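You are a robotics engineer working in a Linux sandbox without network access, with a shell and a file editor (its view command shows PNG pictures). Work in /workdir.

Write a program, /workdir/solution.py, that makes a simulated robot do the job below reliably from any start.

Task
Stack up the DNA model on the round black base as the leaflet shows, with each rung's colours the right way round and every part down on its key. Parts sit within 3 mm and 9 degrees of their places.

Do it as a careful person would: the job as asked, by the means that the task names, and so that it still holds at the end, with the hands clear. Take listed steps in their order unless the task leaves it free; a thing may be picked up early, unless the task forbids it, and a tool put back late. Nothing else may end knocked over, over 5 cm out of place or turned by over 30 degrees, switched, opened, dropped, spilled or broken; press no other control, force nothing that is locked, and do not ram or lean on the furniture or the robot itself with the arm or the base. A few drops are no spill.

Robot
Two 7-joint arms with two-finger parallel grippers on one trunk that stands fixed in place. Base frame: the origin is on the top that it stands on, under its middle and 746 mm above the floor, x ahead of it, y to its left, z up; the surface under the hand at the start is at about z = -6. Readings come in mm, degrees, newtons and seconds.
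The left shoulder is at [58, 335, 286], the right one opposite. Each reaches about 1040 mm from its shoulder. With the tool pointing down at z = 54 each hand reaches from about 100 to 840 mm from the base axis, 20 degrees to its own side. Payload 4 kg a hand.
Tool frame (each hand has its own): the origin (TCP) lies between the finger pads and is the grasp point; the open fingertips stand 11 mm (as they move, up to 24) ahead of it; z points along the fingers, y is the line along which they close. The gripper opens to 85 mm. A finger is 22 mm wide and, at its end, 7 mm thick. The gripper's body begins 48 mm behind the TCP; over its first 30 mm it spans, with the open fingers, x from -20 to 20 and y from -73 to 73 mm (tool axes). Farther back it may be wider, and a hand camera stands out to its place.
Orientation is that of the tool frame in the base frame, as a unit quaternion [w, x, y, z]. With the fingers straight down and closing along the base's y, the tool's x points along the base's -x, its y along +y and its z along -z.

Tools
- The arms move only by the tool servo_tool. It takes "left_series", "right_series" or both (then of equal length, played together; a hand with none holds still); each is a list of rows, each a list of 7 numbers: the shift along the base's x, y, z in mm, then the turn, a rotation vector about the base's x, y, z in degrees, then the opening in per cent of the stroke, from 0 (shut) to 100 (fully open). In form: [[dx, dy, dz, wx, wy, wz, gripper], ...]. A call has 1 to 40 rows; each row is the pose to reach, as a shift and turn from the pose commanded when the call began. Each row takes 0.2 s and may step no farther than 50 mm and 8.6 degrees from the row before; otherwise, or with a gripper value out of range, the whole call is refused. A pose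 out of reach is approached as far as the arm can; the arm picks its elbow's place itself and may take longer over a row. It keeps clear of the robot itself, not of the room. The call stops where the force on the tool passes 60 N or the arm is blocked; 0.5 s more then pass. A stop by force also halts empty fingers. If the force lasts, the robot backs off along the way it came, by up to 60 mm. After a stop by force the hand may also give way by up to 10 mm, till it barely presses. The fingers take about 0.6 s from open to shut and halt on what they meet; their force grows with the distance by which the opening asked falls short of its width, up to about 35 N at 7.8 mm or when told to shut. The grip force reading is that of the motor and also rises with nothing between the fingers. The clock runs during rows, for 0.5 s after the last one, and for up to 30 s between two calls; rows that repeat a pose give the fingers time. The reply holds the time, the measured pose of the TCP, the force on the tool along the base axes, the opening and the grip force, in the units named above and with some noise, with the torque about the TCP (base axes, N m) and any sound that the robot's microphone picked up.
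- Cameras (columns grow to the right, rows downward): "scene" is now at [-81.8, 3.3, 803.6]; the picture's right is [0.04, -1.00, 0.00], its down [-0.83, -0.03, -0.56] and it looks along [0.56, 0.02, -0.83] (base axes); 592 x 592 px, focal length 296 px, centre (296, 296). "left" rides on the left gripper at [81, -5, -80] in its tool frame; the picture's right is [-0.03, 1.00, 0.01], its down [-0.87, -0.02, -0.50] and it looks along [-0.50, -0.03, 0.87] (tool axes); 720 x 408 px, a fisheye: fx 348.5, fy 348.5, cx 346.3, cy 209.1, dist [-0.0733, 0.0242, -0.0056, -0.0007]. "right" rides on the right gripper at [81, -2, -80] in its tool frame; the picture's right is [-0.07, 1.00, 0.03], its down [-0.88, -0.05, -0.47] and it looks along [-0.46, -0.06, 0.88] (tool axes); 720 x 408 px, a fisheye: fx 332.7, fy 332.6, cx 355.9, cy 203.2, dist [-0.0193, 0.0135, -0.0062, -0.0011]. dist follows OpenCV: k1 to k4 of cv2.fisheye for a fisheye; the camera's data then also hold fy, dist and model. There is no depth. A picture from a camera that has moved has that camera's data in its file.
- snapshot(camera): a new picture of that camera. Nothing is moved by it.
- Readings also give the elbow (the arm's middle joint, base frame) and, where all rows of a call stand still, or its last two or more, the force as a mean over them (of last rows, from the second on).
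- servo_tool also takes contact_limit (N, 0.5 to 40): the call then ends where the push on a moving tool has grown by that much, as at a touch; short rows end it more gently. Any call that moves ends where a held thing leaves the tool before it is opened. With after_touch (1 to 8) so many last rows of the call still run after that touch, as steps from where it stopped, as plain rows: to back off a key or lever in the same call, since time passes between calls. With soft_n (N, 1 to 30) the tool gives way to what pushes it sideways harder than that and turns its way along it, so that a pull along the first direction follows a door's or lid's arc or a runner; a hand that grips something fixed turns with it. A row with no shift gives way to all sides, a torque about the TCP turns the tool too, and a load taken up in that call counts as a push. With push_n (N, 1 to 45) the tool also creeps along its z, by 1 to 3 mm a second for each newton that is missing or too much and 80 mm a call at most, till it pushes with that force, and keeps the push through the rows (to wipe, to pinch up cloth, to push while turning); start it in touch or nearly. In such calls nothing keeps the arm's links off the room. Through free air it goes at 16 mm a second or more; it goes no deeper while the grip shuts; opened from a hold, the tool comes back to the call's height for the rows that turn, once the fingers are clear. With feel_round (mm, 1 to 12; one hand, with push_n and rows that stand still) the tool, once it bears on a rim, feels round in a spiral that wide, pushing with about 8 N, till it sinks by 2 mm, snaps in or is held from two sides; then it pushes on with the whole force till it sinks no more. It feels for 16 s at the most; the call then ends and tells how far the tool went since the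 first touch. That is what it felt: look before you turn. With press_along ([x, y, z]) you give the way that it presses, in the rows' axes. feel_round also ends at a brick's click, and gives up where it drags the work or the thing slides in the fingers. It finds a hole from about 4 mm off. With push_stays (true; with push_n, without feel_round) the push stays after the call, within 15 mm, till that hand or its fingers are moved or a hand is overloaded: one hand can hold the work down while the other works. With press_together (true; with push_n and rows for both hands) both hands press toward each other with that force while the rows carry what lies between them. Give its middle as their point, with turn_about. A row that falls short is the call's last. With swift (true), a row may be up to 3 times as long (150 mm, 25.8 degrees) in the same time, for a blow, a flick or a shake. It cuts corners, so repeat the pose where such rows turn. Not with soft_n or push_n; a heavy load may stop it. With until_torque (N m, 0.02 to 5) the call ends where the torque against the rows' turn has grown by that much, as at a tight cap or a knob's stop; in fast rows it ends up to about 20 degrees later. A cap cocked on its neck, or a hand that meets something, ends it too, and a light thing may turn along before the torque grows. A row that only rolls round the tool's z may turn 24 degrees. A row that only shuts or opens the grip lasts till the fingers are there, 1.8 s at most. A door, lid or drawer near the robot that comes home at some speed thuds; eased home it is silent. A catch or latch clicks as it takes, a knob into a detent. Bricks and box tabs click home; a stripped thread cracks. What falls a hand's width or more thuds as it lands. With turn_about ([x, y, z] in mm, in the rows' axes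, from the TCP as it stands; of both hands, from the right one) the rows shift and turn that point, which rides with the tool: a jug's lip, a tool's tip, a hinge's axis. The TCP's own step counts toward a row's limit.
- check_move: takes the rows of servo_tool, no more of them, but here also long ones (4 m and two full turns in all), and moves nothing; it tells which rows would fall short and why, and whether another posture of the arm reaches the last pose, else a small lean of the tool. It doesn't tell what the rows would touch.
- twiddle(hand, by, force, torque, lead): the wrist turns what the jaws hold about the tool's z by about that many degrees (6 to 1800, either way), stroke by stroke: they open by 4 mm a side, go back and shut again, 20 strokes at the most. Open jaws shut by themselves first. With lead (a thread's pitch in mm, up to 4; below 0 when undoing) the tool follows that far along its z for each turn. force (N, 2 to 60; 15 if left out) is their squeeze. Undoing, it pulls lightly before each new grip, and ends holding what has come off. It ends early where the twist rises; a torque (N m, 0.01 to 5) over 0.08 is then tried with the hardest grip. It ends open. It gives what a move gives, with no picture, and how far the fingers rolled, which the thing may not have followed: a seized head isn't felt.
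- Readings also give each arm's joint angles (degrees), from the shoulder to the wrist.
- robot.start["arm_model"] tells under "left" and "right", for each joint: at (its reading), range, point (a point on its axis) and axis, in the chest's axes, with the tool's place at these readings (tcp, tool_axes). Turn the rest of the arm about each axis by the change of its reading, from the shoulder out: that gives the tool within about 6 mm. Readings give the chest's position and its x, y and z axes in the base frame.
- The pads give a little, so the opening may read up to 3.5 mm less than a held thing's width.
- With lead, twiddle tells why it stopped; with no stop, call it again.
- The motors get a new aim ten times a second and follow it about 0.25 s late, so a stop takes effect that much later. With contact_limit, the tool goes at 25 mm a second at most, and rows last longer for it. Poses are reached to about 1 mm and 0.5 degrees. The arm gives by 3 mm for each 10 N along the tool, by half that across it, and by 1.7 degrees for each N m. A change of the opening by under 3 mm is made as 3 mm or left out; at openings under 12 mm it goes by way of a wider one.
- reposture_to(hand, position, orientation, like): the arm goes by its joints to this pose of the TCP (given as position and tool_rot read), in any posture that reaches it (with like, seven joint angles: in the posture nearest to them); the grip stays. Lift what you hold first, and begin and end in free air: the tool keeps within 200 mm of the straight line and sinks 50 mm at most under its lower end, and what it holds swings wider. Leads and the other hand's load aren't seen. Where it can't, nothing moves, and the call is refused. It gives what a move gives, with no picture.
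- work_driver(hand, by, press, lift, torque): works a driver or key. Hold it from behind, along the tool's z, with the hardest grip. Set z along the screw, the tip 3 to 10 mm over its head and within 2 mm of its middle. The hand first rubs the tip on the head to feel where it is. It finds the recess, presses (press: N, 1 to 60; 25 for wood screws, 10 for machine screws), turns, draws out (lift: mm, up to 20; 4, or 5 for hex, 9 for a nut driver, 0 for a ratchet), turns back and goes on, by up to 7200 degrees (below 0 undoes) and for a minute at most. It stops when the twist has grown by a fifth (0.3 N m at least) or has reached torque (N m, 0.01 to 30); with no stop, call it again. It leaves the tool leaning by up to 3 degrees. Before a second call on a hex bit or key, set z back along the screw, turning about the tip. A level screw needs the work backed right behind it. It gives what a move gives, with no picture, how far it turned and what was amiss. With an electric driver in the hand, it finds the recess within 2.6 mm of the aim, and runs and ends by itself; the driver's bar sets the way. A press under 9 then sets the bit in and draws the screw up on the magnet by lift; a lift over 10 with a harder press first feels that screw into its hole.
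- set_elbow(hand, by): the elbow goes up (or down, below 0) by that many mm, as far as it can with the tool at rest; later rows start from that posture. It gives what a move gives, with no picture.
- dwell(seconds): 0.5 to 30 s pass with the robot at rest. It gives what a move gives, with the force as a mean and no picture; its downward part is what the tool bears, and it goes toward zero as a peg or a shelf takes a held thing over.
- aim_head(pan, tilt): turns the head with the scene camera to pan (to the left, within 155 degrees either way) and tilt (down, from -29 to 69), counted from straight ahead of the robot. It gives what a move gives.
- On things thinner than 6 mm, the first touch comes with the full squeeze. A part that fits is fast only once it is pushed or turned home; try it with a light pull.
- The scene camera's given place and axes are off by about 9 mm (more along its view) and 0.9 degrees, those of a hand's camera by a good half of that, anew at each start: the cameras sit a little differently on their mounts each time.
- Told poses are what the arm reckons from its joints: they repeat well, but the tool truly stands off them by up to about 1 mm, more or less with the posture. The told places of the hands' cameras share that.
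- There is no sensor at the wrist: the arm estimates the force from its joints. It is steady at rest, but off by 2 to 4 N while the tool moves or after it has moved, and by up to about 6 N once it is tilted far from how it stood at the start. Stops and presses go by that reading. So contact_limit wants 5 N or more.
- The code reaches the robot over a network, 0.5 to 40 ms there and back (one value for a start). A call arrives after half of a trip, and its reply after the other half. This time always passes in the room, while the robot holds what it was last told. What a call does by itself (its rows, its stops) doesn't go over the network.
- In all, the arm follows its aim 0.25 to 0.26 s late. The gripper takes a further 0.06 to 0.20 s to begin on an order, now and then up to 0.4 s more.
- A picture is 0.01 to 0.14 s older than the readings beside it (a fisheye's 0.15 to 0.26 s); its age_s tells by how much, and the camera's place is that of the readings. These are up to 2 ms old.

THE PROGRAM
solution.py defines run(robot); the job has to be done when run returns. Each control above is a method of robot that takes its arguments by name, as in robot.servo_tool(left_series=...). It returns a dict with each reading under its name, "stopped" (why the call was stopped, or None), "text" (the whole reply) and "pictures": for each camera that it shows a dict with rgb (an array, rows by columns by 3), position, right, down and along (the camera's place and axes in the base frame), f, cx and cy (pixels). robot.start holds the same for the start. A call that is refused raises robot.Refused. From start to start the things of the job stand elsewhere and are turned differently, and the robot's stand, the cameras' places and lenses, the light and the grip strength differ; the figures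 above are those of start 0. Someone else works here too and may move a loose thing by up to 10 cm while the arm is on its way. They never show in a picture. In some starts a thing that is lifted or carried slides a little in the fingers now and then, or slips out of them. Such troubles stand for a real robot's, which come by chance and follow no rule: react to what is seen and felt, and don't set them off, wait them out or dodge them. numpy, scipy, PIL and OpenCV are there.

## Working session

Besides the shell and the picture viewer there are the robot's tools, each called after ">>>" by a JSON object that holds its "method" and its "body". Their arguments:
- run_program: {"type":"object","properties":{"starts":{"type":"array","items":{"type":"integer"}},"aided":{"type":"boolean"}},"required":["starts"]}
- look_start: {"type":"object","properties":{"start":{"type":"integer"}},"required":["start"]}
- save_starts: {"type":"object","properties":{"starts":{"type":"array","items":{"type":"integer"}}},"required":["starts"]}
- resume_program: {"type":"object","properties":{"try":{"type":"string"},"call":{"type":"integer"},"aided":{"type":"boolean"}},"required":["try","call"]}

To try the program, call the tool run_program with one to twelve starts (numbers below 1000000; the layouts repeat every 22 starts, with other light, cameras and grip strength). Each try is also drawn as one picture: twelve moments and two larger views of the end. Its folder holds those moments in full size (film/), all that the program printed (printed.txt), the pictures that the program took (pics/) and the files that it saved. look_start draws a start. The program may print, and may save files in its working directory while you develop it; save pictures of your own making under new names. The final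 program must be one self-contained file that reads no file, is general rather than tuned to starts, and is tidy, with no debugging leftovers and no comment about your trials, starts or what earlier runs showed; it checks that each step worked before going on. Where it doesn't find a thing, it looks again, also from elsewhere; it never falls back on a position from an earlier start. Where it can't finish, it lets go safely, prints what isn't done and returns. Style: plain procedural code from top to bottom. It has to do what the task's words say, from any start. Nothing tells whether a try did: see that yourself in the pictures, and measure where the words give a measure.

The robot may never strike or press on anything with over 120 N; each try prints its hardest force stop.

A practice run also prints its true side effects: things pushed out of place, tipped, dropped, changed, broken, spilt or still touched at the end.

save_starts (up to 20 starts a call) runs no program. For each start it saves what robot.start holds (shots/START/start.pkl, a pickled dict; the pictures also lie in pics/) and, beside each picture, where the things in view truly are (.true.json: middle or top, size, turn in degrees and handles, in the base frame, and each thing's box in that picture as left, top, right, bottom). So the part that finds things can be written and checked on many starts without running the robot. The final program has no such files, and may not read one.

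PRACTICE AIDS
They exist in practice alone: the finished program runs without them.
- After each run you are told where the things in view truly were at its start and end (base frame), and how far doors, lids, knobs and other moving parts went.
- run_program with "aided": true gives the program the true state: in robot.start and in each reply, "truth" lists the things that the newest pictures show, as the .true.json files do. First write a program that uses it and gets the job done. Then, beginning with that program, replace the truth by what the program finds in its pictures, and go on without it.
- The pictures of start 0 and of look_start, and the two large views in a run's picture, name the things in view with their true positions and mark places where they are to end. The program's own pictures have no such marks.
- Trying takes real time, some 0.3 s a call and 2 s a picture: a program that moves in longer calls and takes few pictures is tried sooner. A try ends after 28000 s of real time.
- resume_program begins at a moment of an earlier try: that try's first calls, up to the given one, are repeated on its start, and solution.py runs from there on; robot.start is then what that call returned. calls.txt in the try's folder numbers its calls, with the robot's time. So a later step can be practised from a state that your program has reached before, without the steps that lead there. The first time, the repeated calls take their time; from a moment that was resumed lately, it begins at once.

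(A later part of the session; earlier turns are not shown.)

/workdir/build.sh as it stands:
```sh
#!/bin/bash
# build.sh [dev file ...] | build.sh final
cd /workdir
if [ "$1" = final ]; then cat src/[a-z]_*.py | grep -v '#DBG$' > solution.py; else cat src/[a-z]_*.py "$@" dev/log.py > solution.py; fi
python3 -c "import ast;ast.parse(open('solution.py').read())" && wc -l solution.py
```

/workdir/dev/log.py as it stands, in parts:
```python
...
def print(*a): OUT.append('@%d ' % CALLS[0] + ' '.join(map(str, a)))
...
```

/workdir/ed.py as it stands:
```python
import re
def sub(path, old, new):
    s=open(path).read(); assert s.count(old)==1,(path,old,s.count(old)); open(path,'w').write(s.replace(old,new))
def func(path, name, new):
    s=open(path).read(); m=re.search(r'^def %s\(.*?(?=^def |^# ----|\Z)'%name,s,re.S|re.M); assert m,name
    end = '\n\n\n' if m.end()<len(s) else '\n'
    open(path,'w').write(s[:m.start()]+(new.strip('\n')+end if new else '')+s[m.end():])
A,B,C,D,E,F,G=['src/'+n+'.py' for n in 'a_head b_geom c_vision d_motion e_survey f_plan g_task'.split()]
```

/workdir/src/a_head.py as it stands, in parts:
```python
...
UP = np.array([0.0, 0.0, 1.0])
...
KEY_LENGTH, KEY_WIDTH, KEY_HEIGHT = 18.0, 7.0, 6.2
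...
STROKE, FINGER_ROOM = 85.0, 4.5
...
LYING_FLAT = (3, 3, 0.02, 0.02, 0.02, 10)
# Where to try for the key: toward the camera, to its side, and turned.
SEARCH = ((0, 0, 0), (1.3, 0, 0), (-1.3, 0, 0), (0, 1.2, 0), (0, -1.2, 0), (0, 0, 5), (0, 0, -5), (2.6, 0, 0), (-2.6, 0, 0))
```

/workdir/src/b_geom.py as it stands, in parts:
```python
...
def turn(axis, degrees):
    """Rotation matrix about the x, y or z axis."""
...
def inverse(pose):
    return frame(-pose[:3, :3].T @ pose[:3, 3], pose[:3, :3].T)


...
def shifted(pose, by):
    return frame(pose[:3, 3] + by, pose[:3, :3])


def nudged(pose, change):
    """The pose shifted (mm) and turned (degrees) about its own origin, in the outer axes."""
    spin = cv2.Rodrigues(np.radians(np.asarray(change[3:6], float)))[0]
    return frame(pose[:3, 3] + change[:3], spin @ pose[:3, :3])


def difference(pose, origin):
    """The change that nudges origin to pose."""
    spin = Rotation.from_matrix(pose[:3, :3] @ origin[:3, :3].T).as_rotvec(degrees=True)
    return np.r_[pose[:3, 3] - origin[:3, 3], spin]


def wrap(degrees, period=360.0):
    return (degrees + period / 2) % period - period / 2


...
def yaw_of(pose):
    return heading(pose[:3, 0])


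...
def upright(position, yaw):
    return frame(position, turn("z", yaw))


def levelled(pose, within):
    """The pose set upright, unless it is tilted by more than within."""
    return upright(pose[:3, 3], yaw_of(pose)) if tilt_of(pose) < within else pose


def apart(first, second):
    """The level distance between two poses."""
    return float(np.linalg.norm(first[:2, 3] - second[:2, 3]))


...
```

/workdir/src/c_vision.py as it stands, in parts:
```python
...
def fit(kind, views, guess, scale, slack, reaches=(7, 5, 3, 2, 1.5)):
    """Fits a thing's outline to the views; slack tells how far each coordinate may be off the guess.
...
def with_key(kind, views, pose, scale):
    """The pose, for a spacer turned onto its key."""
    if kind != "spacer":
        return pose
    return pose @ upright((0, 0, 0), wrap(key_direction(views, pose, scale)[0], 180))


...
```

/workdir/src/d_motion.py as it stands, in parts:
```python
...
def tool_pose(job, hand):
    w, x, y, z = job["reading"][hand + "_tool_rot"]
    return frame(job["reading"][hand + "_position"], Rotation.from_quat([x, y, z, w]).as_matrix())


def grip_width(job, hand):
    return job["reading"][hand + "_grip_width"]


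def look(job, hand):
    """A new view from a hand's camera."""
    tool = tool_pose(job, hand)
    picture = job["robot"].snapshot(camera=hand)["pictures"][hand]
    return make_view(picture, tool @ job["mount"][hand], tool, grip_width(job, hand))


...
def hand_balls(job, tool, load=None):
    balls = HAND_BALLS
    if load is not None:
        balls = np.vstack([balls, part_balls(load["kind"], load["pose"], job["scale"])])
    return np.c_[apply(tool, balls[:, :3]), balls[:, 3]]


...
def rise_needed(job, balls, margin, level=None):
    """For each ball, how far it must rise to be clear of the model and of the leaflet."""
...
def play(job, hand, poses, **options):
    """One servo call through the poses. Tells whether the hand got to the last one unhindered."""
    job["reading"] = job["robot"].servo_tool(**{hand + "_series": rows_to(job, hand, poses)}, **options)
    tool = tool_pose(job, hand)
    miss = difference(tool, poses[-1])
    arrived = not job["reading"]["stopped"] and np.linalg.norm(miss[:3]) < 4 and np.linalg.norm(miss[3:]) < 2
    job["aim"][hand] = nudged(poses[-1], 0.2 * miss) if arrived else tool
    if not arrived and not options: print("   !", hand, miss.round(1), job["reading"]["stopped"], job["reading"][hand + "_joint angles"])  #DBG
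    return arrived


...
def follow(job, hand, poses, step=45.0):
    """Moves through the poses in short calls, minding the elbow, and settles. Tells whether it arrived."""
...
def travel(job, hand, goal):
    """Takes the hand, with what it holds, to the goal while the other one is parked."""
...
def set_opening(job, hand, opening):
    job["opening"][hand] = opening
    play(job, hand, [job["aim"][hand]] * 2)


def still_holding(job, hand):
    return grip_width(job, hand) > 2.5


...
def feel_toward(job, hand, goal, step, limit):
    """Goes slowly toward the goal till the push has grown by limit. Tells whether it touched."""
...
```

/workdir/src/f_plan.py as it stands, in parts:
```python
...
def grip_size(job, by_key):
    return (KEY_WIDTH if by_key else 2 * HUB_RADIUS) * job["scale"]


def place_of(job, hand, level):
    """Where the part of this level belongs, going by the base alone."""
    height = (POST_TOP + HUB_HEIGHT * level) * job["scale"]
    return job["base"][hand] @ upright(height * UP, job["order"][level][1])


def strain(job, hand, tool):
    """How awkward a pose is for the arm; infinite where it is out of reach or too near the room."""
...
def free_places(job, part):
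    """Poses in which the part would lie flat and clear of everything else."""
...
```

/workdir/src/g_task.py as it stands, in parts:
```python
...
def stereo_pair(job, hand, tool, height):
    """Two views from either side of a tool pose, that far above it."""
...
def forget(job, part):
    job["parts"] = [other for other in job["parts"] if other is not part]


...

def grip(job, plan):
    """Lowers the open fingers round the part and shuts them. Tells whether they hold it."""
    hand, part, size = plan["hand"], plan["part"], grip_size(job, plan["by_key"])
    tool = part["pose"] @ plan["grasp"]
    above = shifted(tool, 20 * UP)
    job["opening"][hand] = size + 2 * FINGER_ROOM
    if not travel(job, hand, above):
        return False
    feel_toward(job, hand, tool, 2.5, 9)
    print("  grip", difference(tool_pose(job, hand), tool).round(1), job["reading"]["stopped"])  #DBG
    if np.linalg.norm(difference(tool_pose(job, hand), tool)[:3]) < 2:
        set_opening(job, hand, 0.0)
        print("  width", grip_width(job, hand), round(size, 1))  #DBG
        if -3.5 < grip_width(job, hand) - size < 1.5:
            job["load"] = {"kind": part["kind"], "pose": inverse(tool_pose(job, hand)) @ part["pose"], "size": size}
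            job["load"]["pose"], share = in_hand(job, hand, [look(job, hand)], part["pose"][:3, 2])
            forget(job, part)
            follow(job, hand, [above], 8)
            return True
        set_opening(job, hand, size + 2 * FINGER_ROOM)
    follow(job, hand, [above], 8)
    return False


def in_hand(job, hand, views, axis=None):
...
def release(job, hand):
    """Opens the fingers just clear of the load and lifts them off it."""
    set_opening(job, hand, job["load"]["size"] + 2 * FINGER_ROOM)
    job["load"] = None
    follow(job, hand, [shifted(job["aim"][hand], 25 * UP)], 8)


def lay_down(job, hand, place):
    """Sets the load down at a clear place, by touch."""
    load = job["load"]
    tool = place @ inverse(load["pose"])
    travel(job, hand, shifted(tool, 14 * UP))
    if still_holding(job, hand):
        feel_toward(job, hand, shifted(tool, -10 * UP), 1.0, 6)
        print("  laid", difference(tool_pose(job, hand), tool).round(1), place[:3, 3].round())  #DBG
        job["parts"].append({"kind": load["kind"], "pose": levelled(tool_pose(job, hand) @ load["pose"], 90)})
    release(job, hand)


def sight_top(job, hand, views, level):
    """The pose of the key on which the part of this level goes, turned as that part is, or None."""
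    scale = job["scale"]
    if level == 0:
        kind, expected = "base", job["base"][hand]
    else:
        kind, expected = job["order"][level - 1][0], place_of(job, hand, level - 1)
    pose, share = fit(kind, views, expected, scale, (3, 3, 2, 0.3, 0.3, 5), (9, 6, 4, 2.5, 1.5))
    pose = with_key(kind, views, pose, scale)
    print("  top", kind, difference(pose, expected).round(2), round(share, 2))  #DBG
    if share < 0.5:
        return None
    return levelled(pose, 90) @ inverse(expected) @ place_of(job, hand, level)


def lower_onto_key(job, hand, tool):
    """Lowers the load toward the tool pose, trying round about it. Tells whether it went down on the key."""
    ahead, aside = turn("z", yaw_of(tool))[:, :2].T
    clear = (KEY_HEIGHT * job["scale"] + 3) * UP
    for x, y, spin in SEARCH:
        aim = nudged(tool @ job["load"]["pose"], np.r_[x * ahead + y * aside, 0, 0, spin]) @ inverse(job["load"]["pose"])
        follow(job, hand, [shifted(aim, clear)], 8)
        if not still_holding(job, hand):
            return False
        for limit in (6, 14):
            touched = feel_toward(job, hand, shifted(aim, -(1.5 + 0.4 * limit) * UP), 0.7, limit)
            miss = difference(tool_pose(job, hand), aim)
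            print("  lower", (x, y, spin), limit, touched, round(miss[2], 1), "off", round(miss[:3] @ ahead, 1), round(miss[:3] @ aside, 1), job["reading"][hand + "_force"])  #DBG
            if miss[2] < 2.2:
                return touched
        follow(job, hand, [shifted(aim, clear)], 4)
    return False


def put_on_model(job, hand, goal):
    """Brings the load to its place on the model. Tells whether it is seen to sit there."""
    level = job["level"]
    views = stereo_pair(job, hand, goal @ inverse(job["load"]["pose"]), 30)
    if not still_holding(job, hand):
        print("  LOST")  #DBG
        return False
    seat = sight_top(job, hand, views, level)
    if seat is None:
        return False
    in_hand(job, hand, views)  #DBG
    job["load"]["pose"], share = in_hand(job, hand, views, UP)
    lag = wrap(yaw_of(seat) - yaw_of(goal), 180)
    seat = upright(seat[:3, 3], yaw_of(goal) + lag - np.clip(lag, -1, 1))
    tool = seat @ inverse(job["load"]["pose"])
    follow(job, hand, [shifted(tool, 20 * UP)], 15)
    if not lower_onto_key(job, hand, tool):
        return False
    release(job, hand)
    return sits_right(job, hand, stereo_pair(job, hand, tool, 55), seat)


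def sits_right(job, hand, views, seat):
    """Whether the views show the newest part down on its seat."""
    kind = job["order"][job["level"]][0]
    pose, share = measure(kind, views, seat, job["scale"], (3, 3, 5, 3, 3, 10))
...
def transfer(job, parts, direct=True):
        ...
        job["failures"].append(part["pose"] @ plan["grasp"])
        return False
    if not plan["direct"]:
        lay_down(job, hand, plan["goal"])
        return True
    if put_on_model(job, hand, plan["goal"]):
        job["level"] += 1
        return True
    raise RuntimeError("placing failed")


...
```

```bash
cd /workdir && python3 - <<'EOF'
from ed import *
sub(D,'0.2 * miss','0.3 * miss')
func(G,'grip','''
def grip(job, plan):
    """Lowers the open fingers round the part, shuts them and lifts. Tells whether they took it."""
    hand, part, size = plan["hand"], plan["part"], grip_size(job, plan["by_key"])
    tool = part["pose"] @ plan["grasp"]
    above = shifted(tool, 20 * UP)
    job["opening"][hand] = size + 2 * FINGER_ROOM
    if not travel(job, hand, above):
        return False
    feel_toward(job, hand, tool, 2.5, 9)
    print("  grip", difference(tool_pose(job, hand), tool).round(1), job["reading"]["stopped"])  #DBG
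    if np.linalg.norm(difference(tool_pose(job, hand), tool)[:3]) < 2:
        held = inverse(tool_pose(job, hand)) @ part["pose"]
        set_opening(job, hand, 0.0)
        if abs(grip_width(job, hand) - size) > 0.5: print("  WIDTH", grip_width(job, hand), round(size, 1))  #DBG
        if -3.5 < grip_width(job, hand) - size < 1.5:
            job["load"] = {"kind": part["kind"], "pose": shifted(held, (0, -held[1, 3], 0)), "size": size}
            forget(job, part)
            in_hand(job, hand, [look(job, hand)])  #DBG
        else:
            set_opening(job, hand, size + 2 * FINGER_ROOM)
    follow(job, hand, [above], 8)
    return job["load"] is not None
''')
func(G,'in_hand','''
def in_hand(job, hand, views):
    """Checks how the load sits in the fingers. Tells whether that is known well enough to place it."""
    load = job["load"]
    tool = inverse(load["pose"])
    views = [dict(view, tool=tool, pose=tool @ job["mount"][hand]) for view in views]
    pose, share = fit(load["kind"], views, np.eye(4), job["scale"], LYING_FLAT, (9, 6, 4, 2.5, 1.5))
    print("  hand", difference(pose, np.eye(4))[[0, 1, 5]].round(2), round(share, 2), grip_width(job, hand))  #DBG
    if share < 0.4 or np.linalg.norm(pose[:3, 3]) > 1.5:
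        return False
    if load["kind"] != "spacer":
        load["pose"] = load["pose"] @ pose
    return True
''')
func(G,'sight_top','''
def move_base(job, hand, pose):
    """Notes a new pose of the base, as this hand sees it."""
    change = upright((*pose[:2, 3], job["base"][hand][2, 3]), yaw_of(pose)) @ inverse(job["base"][hand])
    job["base"] = {other: change @ base for other, base in job["base"].items()}
    job["middle"] = pose[:2, 3]


def sight_seat(job, hand, views):
    """Where the next part has to go to fit the top key, or None if the model is not as it was left."""
    scale, level = job["scale"], job["level"]
    top, share = fit("base", views, job["base"][hand], scale, (3, 3, 0.1, 0.02, 0.02, 2), (6, 4, 2.5, 1.5))
    print("  base", difference(top, job["base"][hand])[[0, 1, 2, 5]].round(2), round(share, 2))  #DBG
    if share > 0.3:
        move_base(job, hand, top)
    kind, place = (job["order"][level - 1][0], place_of(job, hand, level - 1)) if level else ("base", job["base"][hand])
    top, share = fit(kind, views, place, scale, (3, 3, 0.3, 0.02, 0.02, 5), (9, 6, 4, 2.5, 1.5))
    top = with_key(kind, views, top, scale)
    print("  top", kind, difference(top, place)[[0, 1, 2, 5]].round(2), round(share, 2))  #DBG
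    return levelled(top, 90) @ inverse(place) @ place_of(job, hand, level) if share > 0.45 else None
''')
func(G,'lower_onto_key','''
def lower_onto_key(job, hand, seat):
    """Lowers the load onto the key by touch. Where it stops on the key's bevel, a slight twist to
    and fro lets it in; failing that it tries round about. Tells whether it went all the way down."""
    grasp = inverse(job["load"]["pose"])
    ahead, aside = turn("z", yaw_of(seat @ grasp))[:, :2].T
    key = KEY_HEIGHT * job["scale"]
    for x, y, twist in SEARCH:
        spot = shifted(seat, x * ahead + y * aside)
        hover = shifted(spot @ grasp, (key + 2.5) * UP)
        follow(job, hand, [hover], 8)
        for last in (False, True):
            feel_toward(job, hand, shifted(spot @ grasp, -5 * UP), 0.7, 7)
            height = (tool_pose(job, hand) @ job["load"]["pose"])[2, 3] - seat[2, 3]
            miss = difference(tool_pose(job, hand), spot @ grasp)  #DBG
            print("  lower", (x, y, twist), last, bool(job["reading"]["stopped"]), round(height, 1), "off", round(miss[:3] @ ahead, 1), round(miss[:3] @ aside, 1))  #DBG
            if not still_holding(job, hand):
                return False
            if height < 1.7:
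                return height > -3
            if last or height > key + 1.5:
                break
            pressed = shifted(spot, (height - 2) * UP)
            follow(job, hand, [pressed @ upright((0, 0, 0), twist * share) @ grasp for share in WIGGLE], 8)
        follow(job, hand, [hover], 4)
    return False
''')
func(G,'put_on_model','''
def put_on_model(job, hand, goal):
    """Brings the load to its place on the model. Tells whether it is seen to sit there."""
    views = stereo_pair(job, hand, goal @ inverse(job["load"]["pose"]), 30)
    if not still_holding(job, hand) or not in_hand(job, hand, views):
        print("  SLIPPED", grip_width(job, hand))  #DBG
        return False
    seat = sight_seat(job, hand, views)
    if seat is None:
        return False
    either_way = upright((0, 0, 0), 180 * (abs(wrap(yaw_of(seat) - yaw_of(goal))) > 90))
    seat, place = seat @ either_way, place_of(job, hand, job["level"]) @ either_way
    grasp = inverse(job["load"]["pose"])
    follow(job, hand, [shifted(seat @ grasp, 20 * UP)], 15)
    if not lower_onto_key(job, hand, seat):
        print("  NOT IN")  #DBG
        look(job, hand)  #DBG
        return False
    # The keys have some play, which is taken up toward the true place so that it does not add up.
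    slack = np.clip(difference(place, seat), -np.array(PLAY), PLAY)
    slack[2] = (tool_pose(job, hand) @ job["load"]["pose"])[2, 3] - seat[2, 3] + 0.4
    follow(job, hand, [nudged(seat, slack) @ grasp], 8)
    release(job, hand)
    return sits_right(job, hand, stereo_pair(job, hand, seat @ grasp, 55), seat)
''')
sub(G,'''    raise RuntimeError("placing failed")
''','''    put_back(job, hand, part)
    return False


def put_back(job, hand, part):
    """Lays down whatever the hand still holds, as near as may be to where it was taken."""
    if job["load"] is None:
        return
    grasp = inverse(job["load"]["pose"])
    places = [place for place in free_places(job, part) if rise_needed(job, hand_balls(job, place @ grasp), 10).max() <= 0]
    lay_down(job, hand, min(places, key=lambda place: strain(job, hand, place @ grasp) + 0.1 * apart(place, part["pose"]),
                            default=part["pose"]))
''')
sub(G,'''    travel(job, hand, shifted(tool, 14 * UP))
    if still_holding(job, hand):
''','''    if still_holding(job, hand):
        travel(job, hand, shifted(tool, 14 * UP))
    if still_holding(job, hand):
''')
s=open(A).read(); s=s[:s.index('# Where to try for the key')]
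s+='''# Where to try for the key (toward the camera, to its side) with how much twist, and the twist's course.
SEARCH = ((0, 0, 4), (-1.2, 0, 5), (1.2, 0, 5), (0, 1.2, 7), (0, -1.2, 7))
WIGGLE = (0, 0.35, 0.7, 1, 0.6, 0.2, -0.2, -0.6, -1, -0.6, -0.2, 0.3, 0)
# How far a seated part may be eased toward its true place.
PLAY = (0.8, 0.8, 0, 0, 0, 2.5)
'''
open(A,'w').write(s)
EOF
./build.sh
```

```text
1513 solution.py
```

>>> {"method": "run_program", "body": {"starts": [1,8,19,14,2,3], "aided": true}}

```text
start 1: the program ran to its end; ended at 564 s after 512 calls; force stops 0; side effects: none; picture: runs/011_start1/film.png
truly, at the start (base frame, mm): green and red rung middle [306.0, 275.0, 9.0], turned -14.0 degrees; helix spacer middle [148.0, -88.0, 7.0], turned 154.0 degrees; yellow and blue rung middle [282.0, -213.0, 9.0], turned -11.0 degrees; helix spacer middle [364.0, -259.0, 0.0], turned 27.0 degrees; yellow and blue rung middle [280.0, 221.0, 9.0], turned 169.0 degrees; helix spacer middle [177.0, -345.0, 0.0], turned 119.0 degrees; green and red rung middle [298.0, 149.0, 9.0], turned -166.0 degrees; helix spacer middle [176.0, -185.0, 7.0], turned 116.0 degrees; green and red rung middle [316.0, -348.0, 2.0], turned 26.0 degrees; helix spacer middle [184.0, 334.0, 7.0], turned 59.0 degrees; yellow and blue rung middle [273.0, -157.0, 9.0], turned -1.0 degrees; helix spacer middle [225.0, 337.0, 7.0], turned -176.0 degrees; green and red rung middle [276.0, -100.0, 9.0], turned 174.0 degrees; helix spacer middle [192.0, 235.0, 7.0], turned 171.0 degrees; yellow and blue rung middle [351.0, 381.0, 2.0], turned 150.0 degrees; helix leaflet middle [507.0, -62.0, 124.0], turned -92.0 degrees
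truly, at the end (base frame, mm): green and red rung middle [262.0, 23.0, 109.0], turned -154.0 degrees; helix spacer middle [261.0, 24.0, 39.0], turned -83.0 degrees; yellow and blue rung middle [261.0, 23.0, 128.0], turned 62.0 degrees; yellow and blue rung middle [261.0, 23.0, 51.0], turned -83.0 degrees; helix spacer middle [177.0, -345.0, 0.0], turned 119.0 degrees; green and red rung middle [262.0, 23.0, 89.0], turned 170.0 degrees; helix spacer middle [176.0, -185.0, 7.0], turned 116.0 degrees; green and red rung middle [316.0, -348.0, 2.0], turned 26.0 degrees; helix spacer middle [262.0, 23.0, 116.0], turned 62.0 degrees; yellow and blue rung middle [261.0, 24.0, 70.0], turned 133.0 degrees; helix spacer middle [262.0, 23.0, 97.0], turned -154.0 degrees; green and red rung middle [261.0, 23.0, 31.0], turned -119.0 degrees; helix spacer middle [261.0, 23.0, 58.0], turned -47.0 degrees; yellow and blue rung middle [351.0, 381.0, 2.0], turned 150.0 degrees
@512 END the part failed 11

start 8: the program ran to its end; ended at 577 s after 511 calls; force stops 0; side effects: none; picture: runs/011_start8/film.png
truly, at the start (base frame, mm): green and red rung middle [367.0, -205.0, 11.0], turned -1.0 degrees; helix spacer middle [249.0, -60.0, 6.0], turned 178.0 degrees; yellow and blue rung middle [375.0, 354.0, 11.0], turned -10.0 degrees; helix spacer middle [230.0, 318.0, 9.0], turned -150.0 degrees; yellow and blue rung middle [375.0, -139.0, 11.0], turned 170.0 degrees; helix spacer middle [269.0, 238.0, 9.0], turned -26.0 degrees; green and red rung middle [332.0, -280.0, 11.0], turned 0.0 degrees; helix spacer middle [459.0, -147.0, 1.0], turned -141.0 degrees; green and red rung middle [346.0, -328.0, 7.0], turned -139.0 degrees; helix spacer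 middle [245.0, -95.0, 9.0], turned 93.0 degrees; yellow and blue rung middle [356.0, 310.0, 11.0], turned -10.0 degrees; helix spacer middle [468.0, 203.0, 1.0], turned -103.0 degrees; green and red rung middle [367.0, 253.0, 11.0], turned -19.0 degrees; helix spacer middle [248.0, -273.0, 9.0], turned -64.0 degrees; yellow and blue rung middle [455.0, 416.0, 4.0], turned 2.0 degrees; right helix board middle [316.0, 282.0, -3.0], turned -92.0 degrees
truly, at the end (base frame, mm): green and red rung middle [339.0, 32.0, 91.0], turned -149.0 degrees; helix spacer middle [338.0, 32.0, 118.0], turned 101.0 degrees; yellow and blue rung middle [375.0, 354.0, 11.0], turned -10.0 degrees; helix spacer middle [230.0, 318.0, 9.0], turned -150.0 degrees; yellow and blue rung middle [339.0, 33.0, 72.0], turned 175.0 degrees; helix spacer middle [269.0, 238.0, 9.0], turned -26.0 degrees; green and red rung middle [339.0, 32.0, 111.0], turned -115.0 degrees; helix spacer middle [339.0, 32.0, 79.0], turned -149.0 degrees; green and red rung middle [348.0, -334.0, 4.0], turned -146.0 degrees; yellow and blue rung middle [338.0, 32.0, 130.0], turned 102.0 degrees; helix spacer middle [339.0, 32.0, 99.0], turned -114.0 degrees; green and red rung middle [339.0, 32.0, 33.0], turned -79.0 degrees; helix spacer middle [339.0, 33.0, 60.0], turned 174.0 degrees; yellow and blue rung middle [339.0, 33.0, 52.0], turned -42.0 degrees
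@511 END the part failed 11

start 19: the program ran to its end; ended at 583 s after 435 calls; force stops 0; side effects: none; picture: runs/011_start19/film.png
truly, at the start (base frame, mm): green and red rung middle [316.0, 379.0, 13.0], turned 177.0 degrees; helix spacer middle [201.0, 46.0, 10.0], turned -44.0 degrees; yellow and blue rung middle [306.0, 440.0, 13.0], turned -173.0 degrees; helix spacer middle [204.0, -25.0, 10.0], turned -58.0 degrees; yellow and blue rung middle [334.0, 37.0, 13.0], turned -180.0 degrees; helix spacer middle [229.0, -95.0, 10.0], turned -107.0 degrees; green and red rung middle [332.0, 298.0, 13.0], turned 2.0 degrees; helix spacer middle [202.0, -202.0, 6.0], turned 23.0 degrees; green and red rung middle [361.0, -186.0, 11.0], turned -25.0 degrees; helix spacer middle [169.0, 469.0, 10.0], turned -11.0 degrees; yellow and blue rung middle [316.0, -92.0, 13.0], turned 180.0 degrees; helix spacer middle [225.0, 411.0, 10.0], turned -133.0 degrees; green and red rung middle [322.0, -17.0, 13.0], turned 180.0 degrees; helix spacer middle [204.0, 373.0, 10.0], turned -84.0 degrees; yellow and blue rung middle [281.0, 502.0, 13.0], turned -6.0 degrees; right helix board middle [277.0, -63.0, -3.0], turned -86.0 degrees
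truly, at the end (base frame, mm): green and red rung middle [237.0, 171.0, 99.0], turned -158.0 degrees; helix spacer middle [237.0, 170.0, 44.0], turned -50.0 degrees; yellow and blue rung middle [306.0, 440.0, 13.0], turned -173.0 degrees; helix spacer middle [237.0, 170.0, 65.0], turned -14.0 degrees; yellow and blue rung middle [237.0, 170.0, 57.0], turned -51.0 degrees; helix spacer middle [237.0, 171.0, 86.0], turned 23.0 degrees; green and red rung middle [237.0, 170.0, 120.0], turned -122.0 degrees; helix spacer middle [202.0, -202.0, 6.0], turned 23.0 degrees; green and red rung middle [361.0, -186.0, 11.0], turned -25.0 degrees; helix spacer middle [340.0, 375.0, 10.0], turned 1.0 degrees; yellow and blue rung middle [237.0, 171.0, 78.0], turned 167.0 degrees; helix spacer middle [237.0, 170.0, 107.0], turned -122.0 degrees; green and red rung middle [237.0, 170.0, 36.0], turned -86.0 degrees; helix spacer middle [204.0, 373.0, 10.0], turned -84.0 degrees; yellow and blue rung middle [281.0, 502.0, 13.0], turned -6.0 degrees
@435 END the part failed 9

start 14: the program ran to its end; ended at 654 s after 495 calls; force stops 0; side effects: none; picture: runs/011_start14/film.png
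truly, at the start (base frame, mm): green and red rung middle [302.0, 346.0, 14.0], turned -5.0 degrees; helix spacer middle [127.0, -15.0, 3.0], turned 52.0 degrees; yellow and blue rung middle [274.0, -86.0, 14.0], turned 176.0 degrees; helix spacer middle [196.0, -65.0, 11.0], turned -108.0 degrees; yellow and blue rung middle [282.0, 217.0, 14.0], turned -2.0 degrees; helix spacer middle [171.0, -153.0, 11.0], turned -82.0 degrees; green and red rung middle [287.0, 280.0, 14.0], turned 158.0 degrees; helix spacer middle [155.0, -244.0, 8.0], turned -95.0 degrees; green and red rung middle [278.0, -139.0, 14.0], turned 179.0 degrees; helix spacer middle [224.0, 418.0, 11.0], turned 50.0 degrees; yellow and blue rung middle [256.0, -220.0, 14.0], turned -170.0 degrees; helix spacer middle [184.0, 338.0, 11.0], turned -149.0 degrees; green and red rung middle [292.0, -22.0, 14.0], turned -24.0 degrees; helix spacer middle [205.0, 287.0, 11.0], turned -78.0 degrees; yellow and blue rung middle [343.0, 449.0, 10.0], turned 39.0 degrees; helix leaflet middle [588.0, 113.0, 127.0], turned -87.0 degrees
truly, at the end (base frame, mm): green and red rung middle [301.0, 347.0, 14.0], turned -5.0 degrees; helix spacer middle [127.0, -15.0, 3.0], turned 52.0 degrees; yellow and blue rung middle [277.0, -21.0, 11.0], turned 148.0 degrees; yellow and blue rung middle [238.0, 94.0, 54.0], turned -60.0 degrees; helix spacer middle [238.0, 94.0, 62.0], turned 156.0 degrees; green and red rung middle [238.0, 94.0, 113.0], turned -132.0 degrees; helix spacer middle [155.0, -244.0, 8.0], turned -95.0 degrees; green and red rung middle [238.0, 94.0, 94.0], turned -168.0 degrees; helix spacer middle [237.0, 95.0, 121.0], turned 84.0 degrees; yellow and blue rung middle [237.0, 95.0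, 74.0], turned 156.0 degrees; helix spacer middle [238.0, 94.0, 101.0], turned -131.0 degrees; green and red rung middle [238.0, 93.0, 35.0], turned -96.0 degrees; helix spacer middle [238.0, 94.0, 81.0], turned 12.0 degrees; yellow and blue rung middle [238.0, 94.0, 133.0], turned 85.0 degrees
@495 END the part failed 11

start 2: the program ran to its end; ended at 683 s after 529 calls; force stops 0; side effects: none; picture: runs/011_start2/film.png
truly, at the start (base frame, mm): green and red rung middle [265.0, -251.0, 11.0], turned 174.0 degrees; helix spacer middle [158.0, -45.0, 9.0], turned -45.0 degrees; yellow and blue rung middle [280.0, 186.0, 11.0], turned -5.0 degrees; helix spacer middle [378.0, -116.0, 1.0], turned -175.0 degrees; yellow and blue rung middle [268.0, 255.0, 11.0], turned 163.0 degrees; helix spacer middle [151.0, -297.0, 1.0], turned -131.0 degrees; green and red rung middle [276.0, -115.0, 11.0], turned -171.0 degrees; helix spacer middle [172.0, -229.0, 9.0], turned -168.0 degrees; green and red rung middle [278.0, -55.0, 11.0], turned -12.0 degrees; helix spacer middle [205.0, 414.0, 9.0], turned -113.0 degrees; yellow and blue rung middle [283.0, 332.0, 11.0], turned -177.0 degrees; helix spacer middle [182.0, 326.0, 9.0], turned 73.0 degrees; green and red rung middle [264.0, -178.0, 11.0], turned -6.0 degrees; helix spacer middle [257.0, 419.0, 9.0], turned 117.0 degrees; yellow and blue rung middle [404.0, 434.0, 3.0], turned 105.0 degrees; helix leaflet middle [571.0, 93.0, 126.0], turned -89.0 degrees
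truly, at the end (base frame, mm): green and red rung middle [253.0, 74.0, 113.0], turned -164.0 degrees; helix spacer middle [253.0, 73.0, 81.0], turned -21.0 degrees; yellow and blue rung middle [253.0, 73.0, 53.0], turned -93.0 degrees; helix spacer middle [253.0, 73.0, 61.0], turned 123.0 degrees; yellow and blue rung middle [253.0, 74.0, 133.0], turned 52.0 degrees; helix spacer middle [151.0, -297.0, 1.0], turned -131.0 degrees; green and red rung middle [253.0, 73.0, 93.0], turned 159.0 degrees; helix spacer middle [253.0, 74.0, 41.0], turned 88.0 degrees; green and red rung middle [253.0, 73.0, 33.0], turned -128.0 degrees; helix spacer middle [253.0, 74.0, 120.0], turned -128.0 degrees; yellow and blue rung middle [282.0, 333.0, 11.0], turned -177.0 degrees; helix spacer middle [253.0, 74.0, 140.0], turned 89.0 degrees; green and red rung middle [253.0, 74.0, 153.0], turned 88.0 degrees; helix spacer middle [253.0, 73.0, 101.0], turned 16.0 degrees; yellow and blue rung middle [253.0, 73.0, 73.0], turned 123.0 degrees
@529 END the part failed 13

start 3: the program ran to its end; ended at 713 s after 580 calls; force stops 0; side effects: none; picture: runs/011_start3/film.png
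truly, at the start (base frame, mm): green and red rung middle [309.0, -109.0, 16.0], turned -177.0 degrees; helix spacer middle [215.0, 10.0, 14.0], turned -10.0 degrees; yellow and blue rung middle [278.0, 267.0, 16.0], turned -12.0 degrees; helix spacer middle [204.0, -69.0, 14.0], turned -150.0 degrees; yellow and blue rung middle [319.0, -42.0, 16.0], turned 10.0 degrees; helix spacer middle [210.0, -180.0, 14.0], turned -60.0 degrees; green and red rung middle [290.0, 321.0, 16.0], turned -5.0 degrees; helix spacer middle [257.0, -237.0, 6.0], turned 79.0 degrees; green and red rung middle [352.0, -246.0, 8.0], turned 173.0 degrees; helix spacer middle [386.0, 274.0, 6.0], turned 161.0 degrees; yellow and blue rung middle [275.0, 396.0, 16.0], turned 151.0 degrees; helix spacer middle [184.0, 502.0, 6.0], turned 14.0 degrees; green and red rung middle [312.0, 17.0, 16.0], turned -178.0 degrees; helix spacer middle [205.0, 319.0, 14.0], turned 125.0 degrees; yellow and blue rung middle [388.0, 464.0, 13.0], turned -179.0 degrees; right helix board middle [266.0, -89.0, 2.0], turned -87.0 degrees
truly, at the end (base frame, mm): green and red rung middle [236.0, 136.0, 97.0], turned 170.0 degrees; yellow and blue rung middle [236.0, 137.0, 58.0], turned -81.0 degrees; yellow and blue rung middle [237.0, 137.0, 77.0], turned 134.0 degrees; helix spacer middle [236.0, 136.0, 104.0], turned -153.0 degrees; green and red rung middle [236.0, 138.0, 156.0], turned 99.0 degrees; green and red rung middle [236.0, 137.0, 117.0], turned -153.0 degrees; helix spacer middle [237.0, 136.0, 85.0], turned 170.0 degrees; yellow and blue rung middle [275.0, 396.0, 16.0], turned 151.0 degrees; helix spacer middle [237.0, 137.0, 144.0], turned -81.0 degrees; green and red rung middle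 [237.0, 137.0, 38.0], turned -117.0 degrees; helix spacer middle [205.0, 319.0, 14.0], turned 125.0 degrees; yellow and blue rung middle [237.0, 137.0, 136.0], turned 63.0 degrees
@580 END the part failed 13
```

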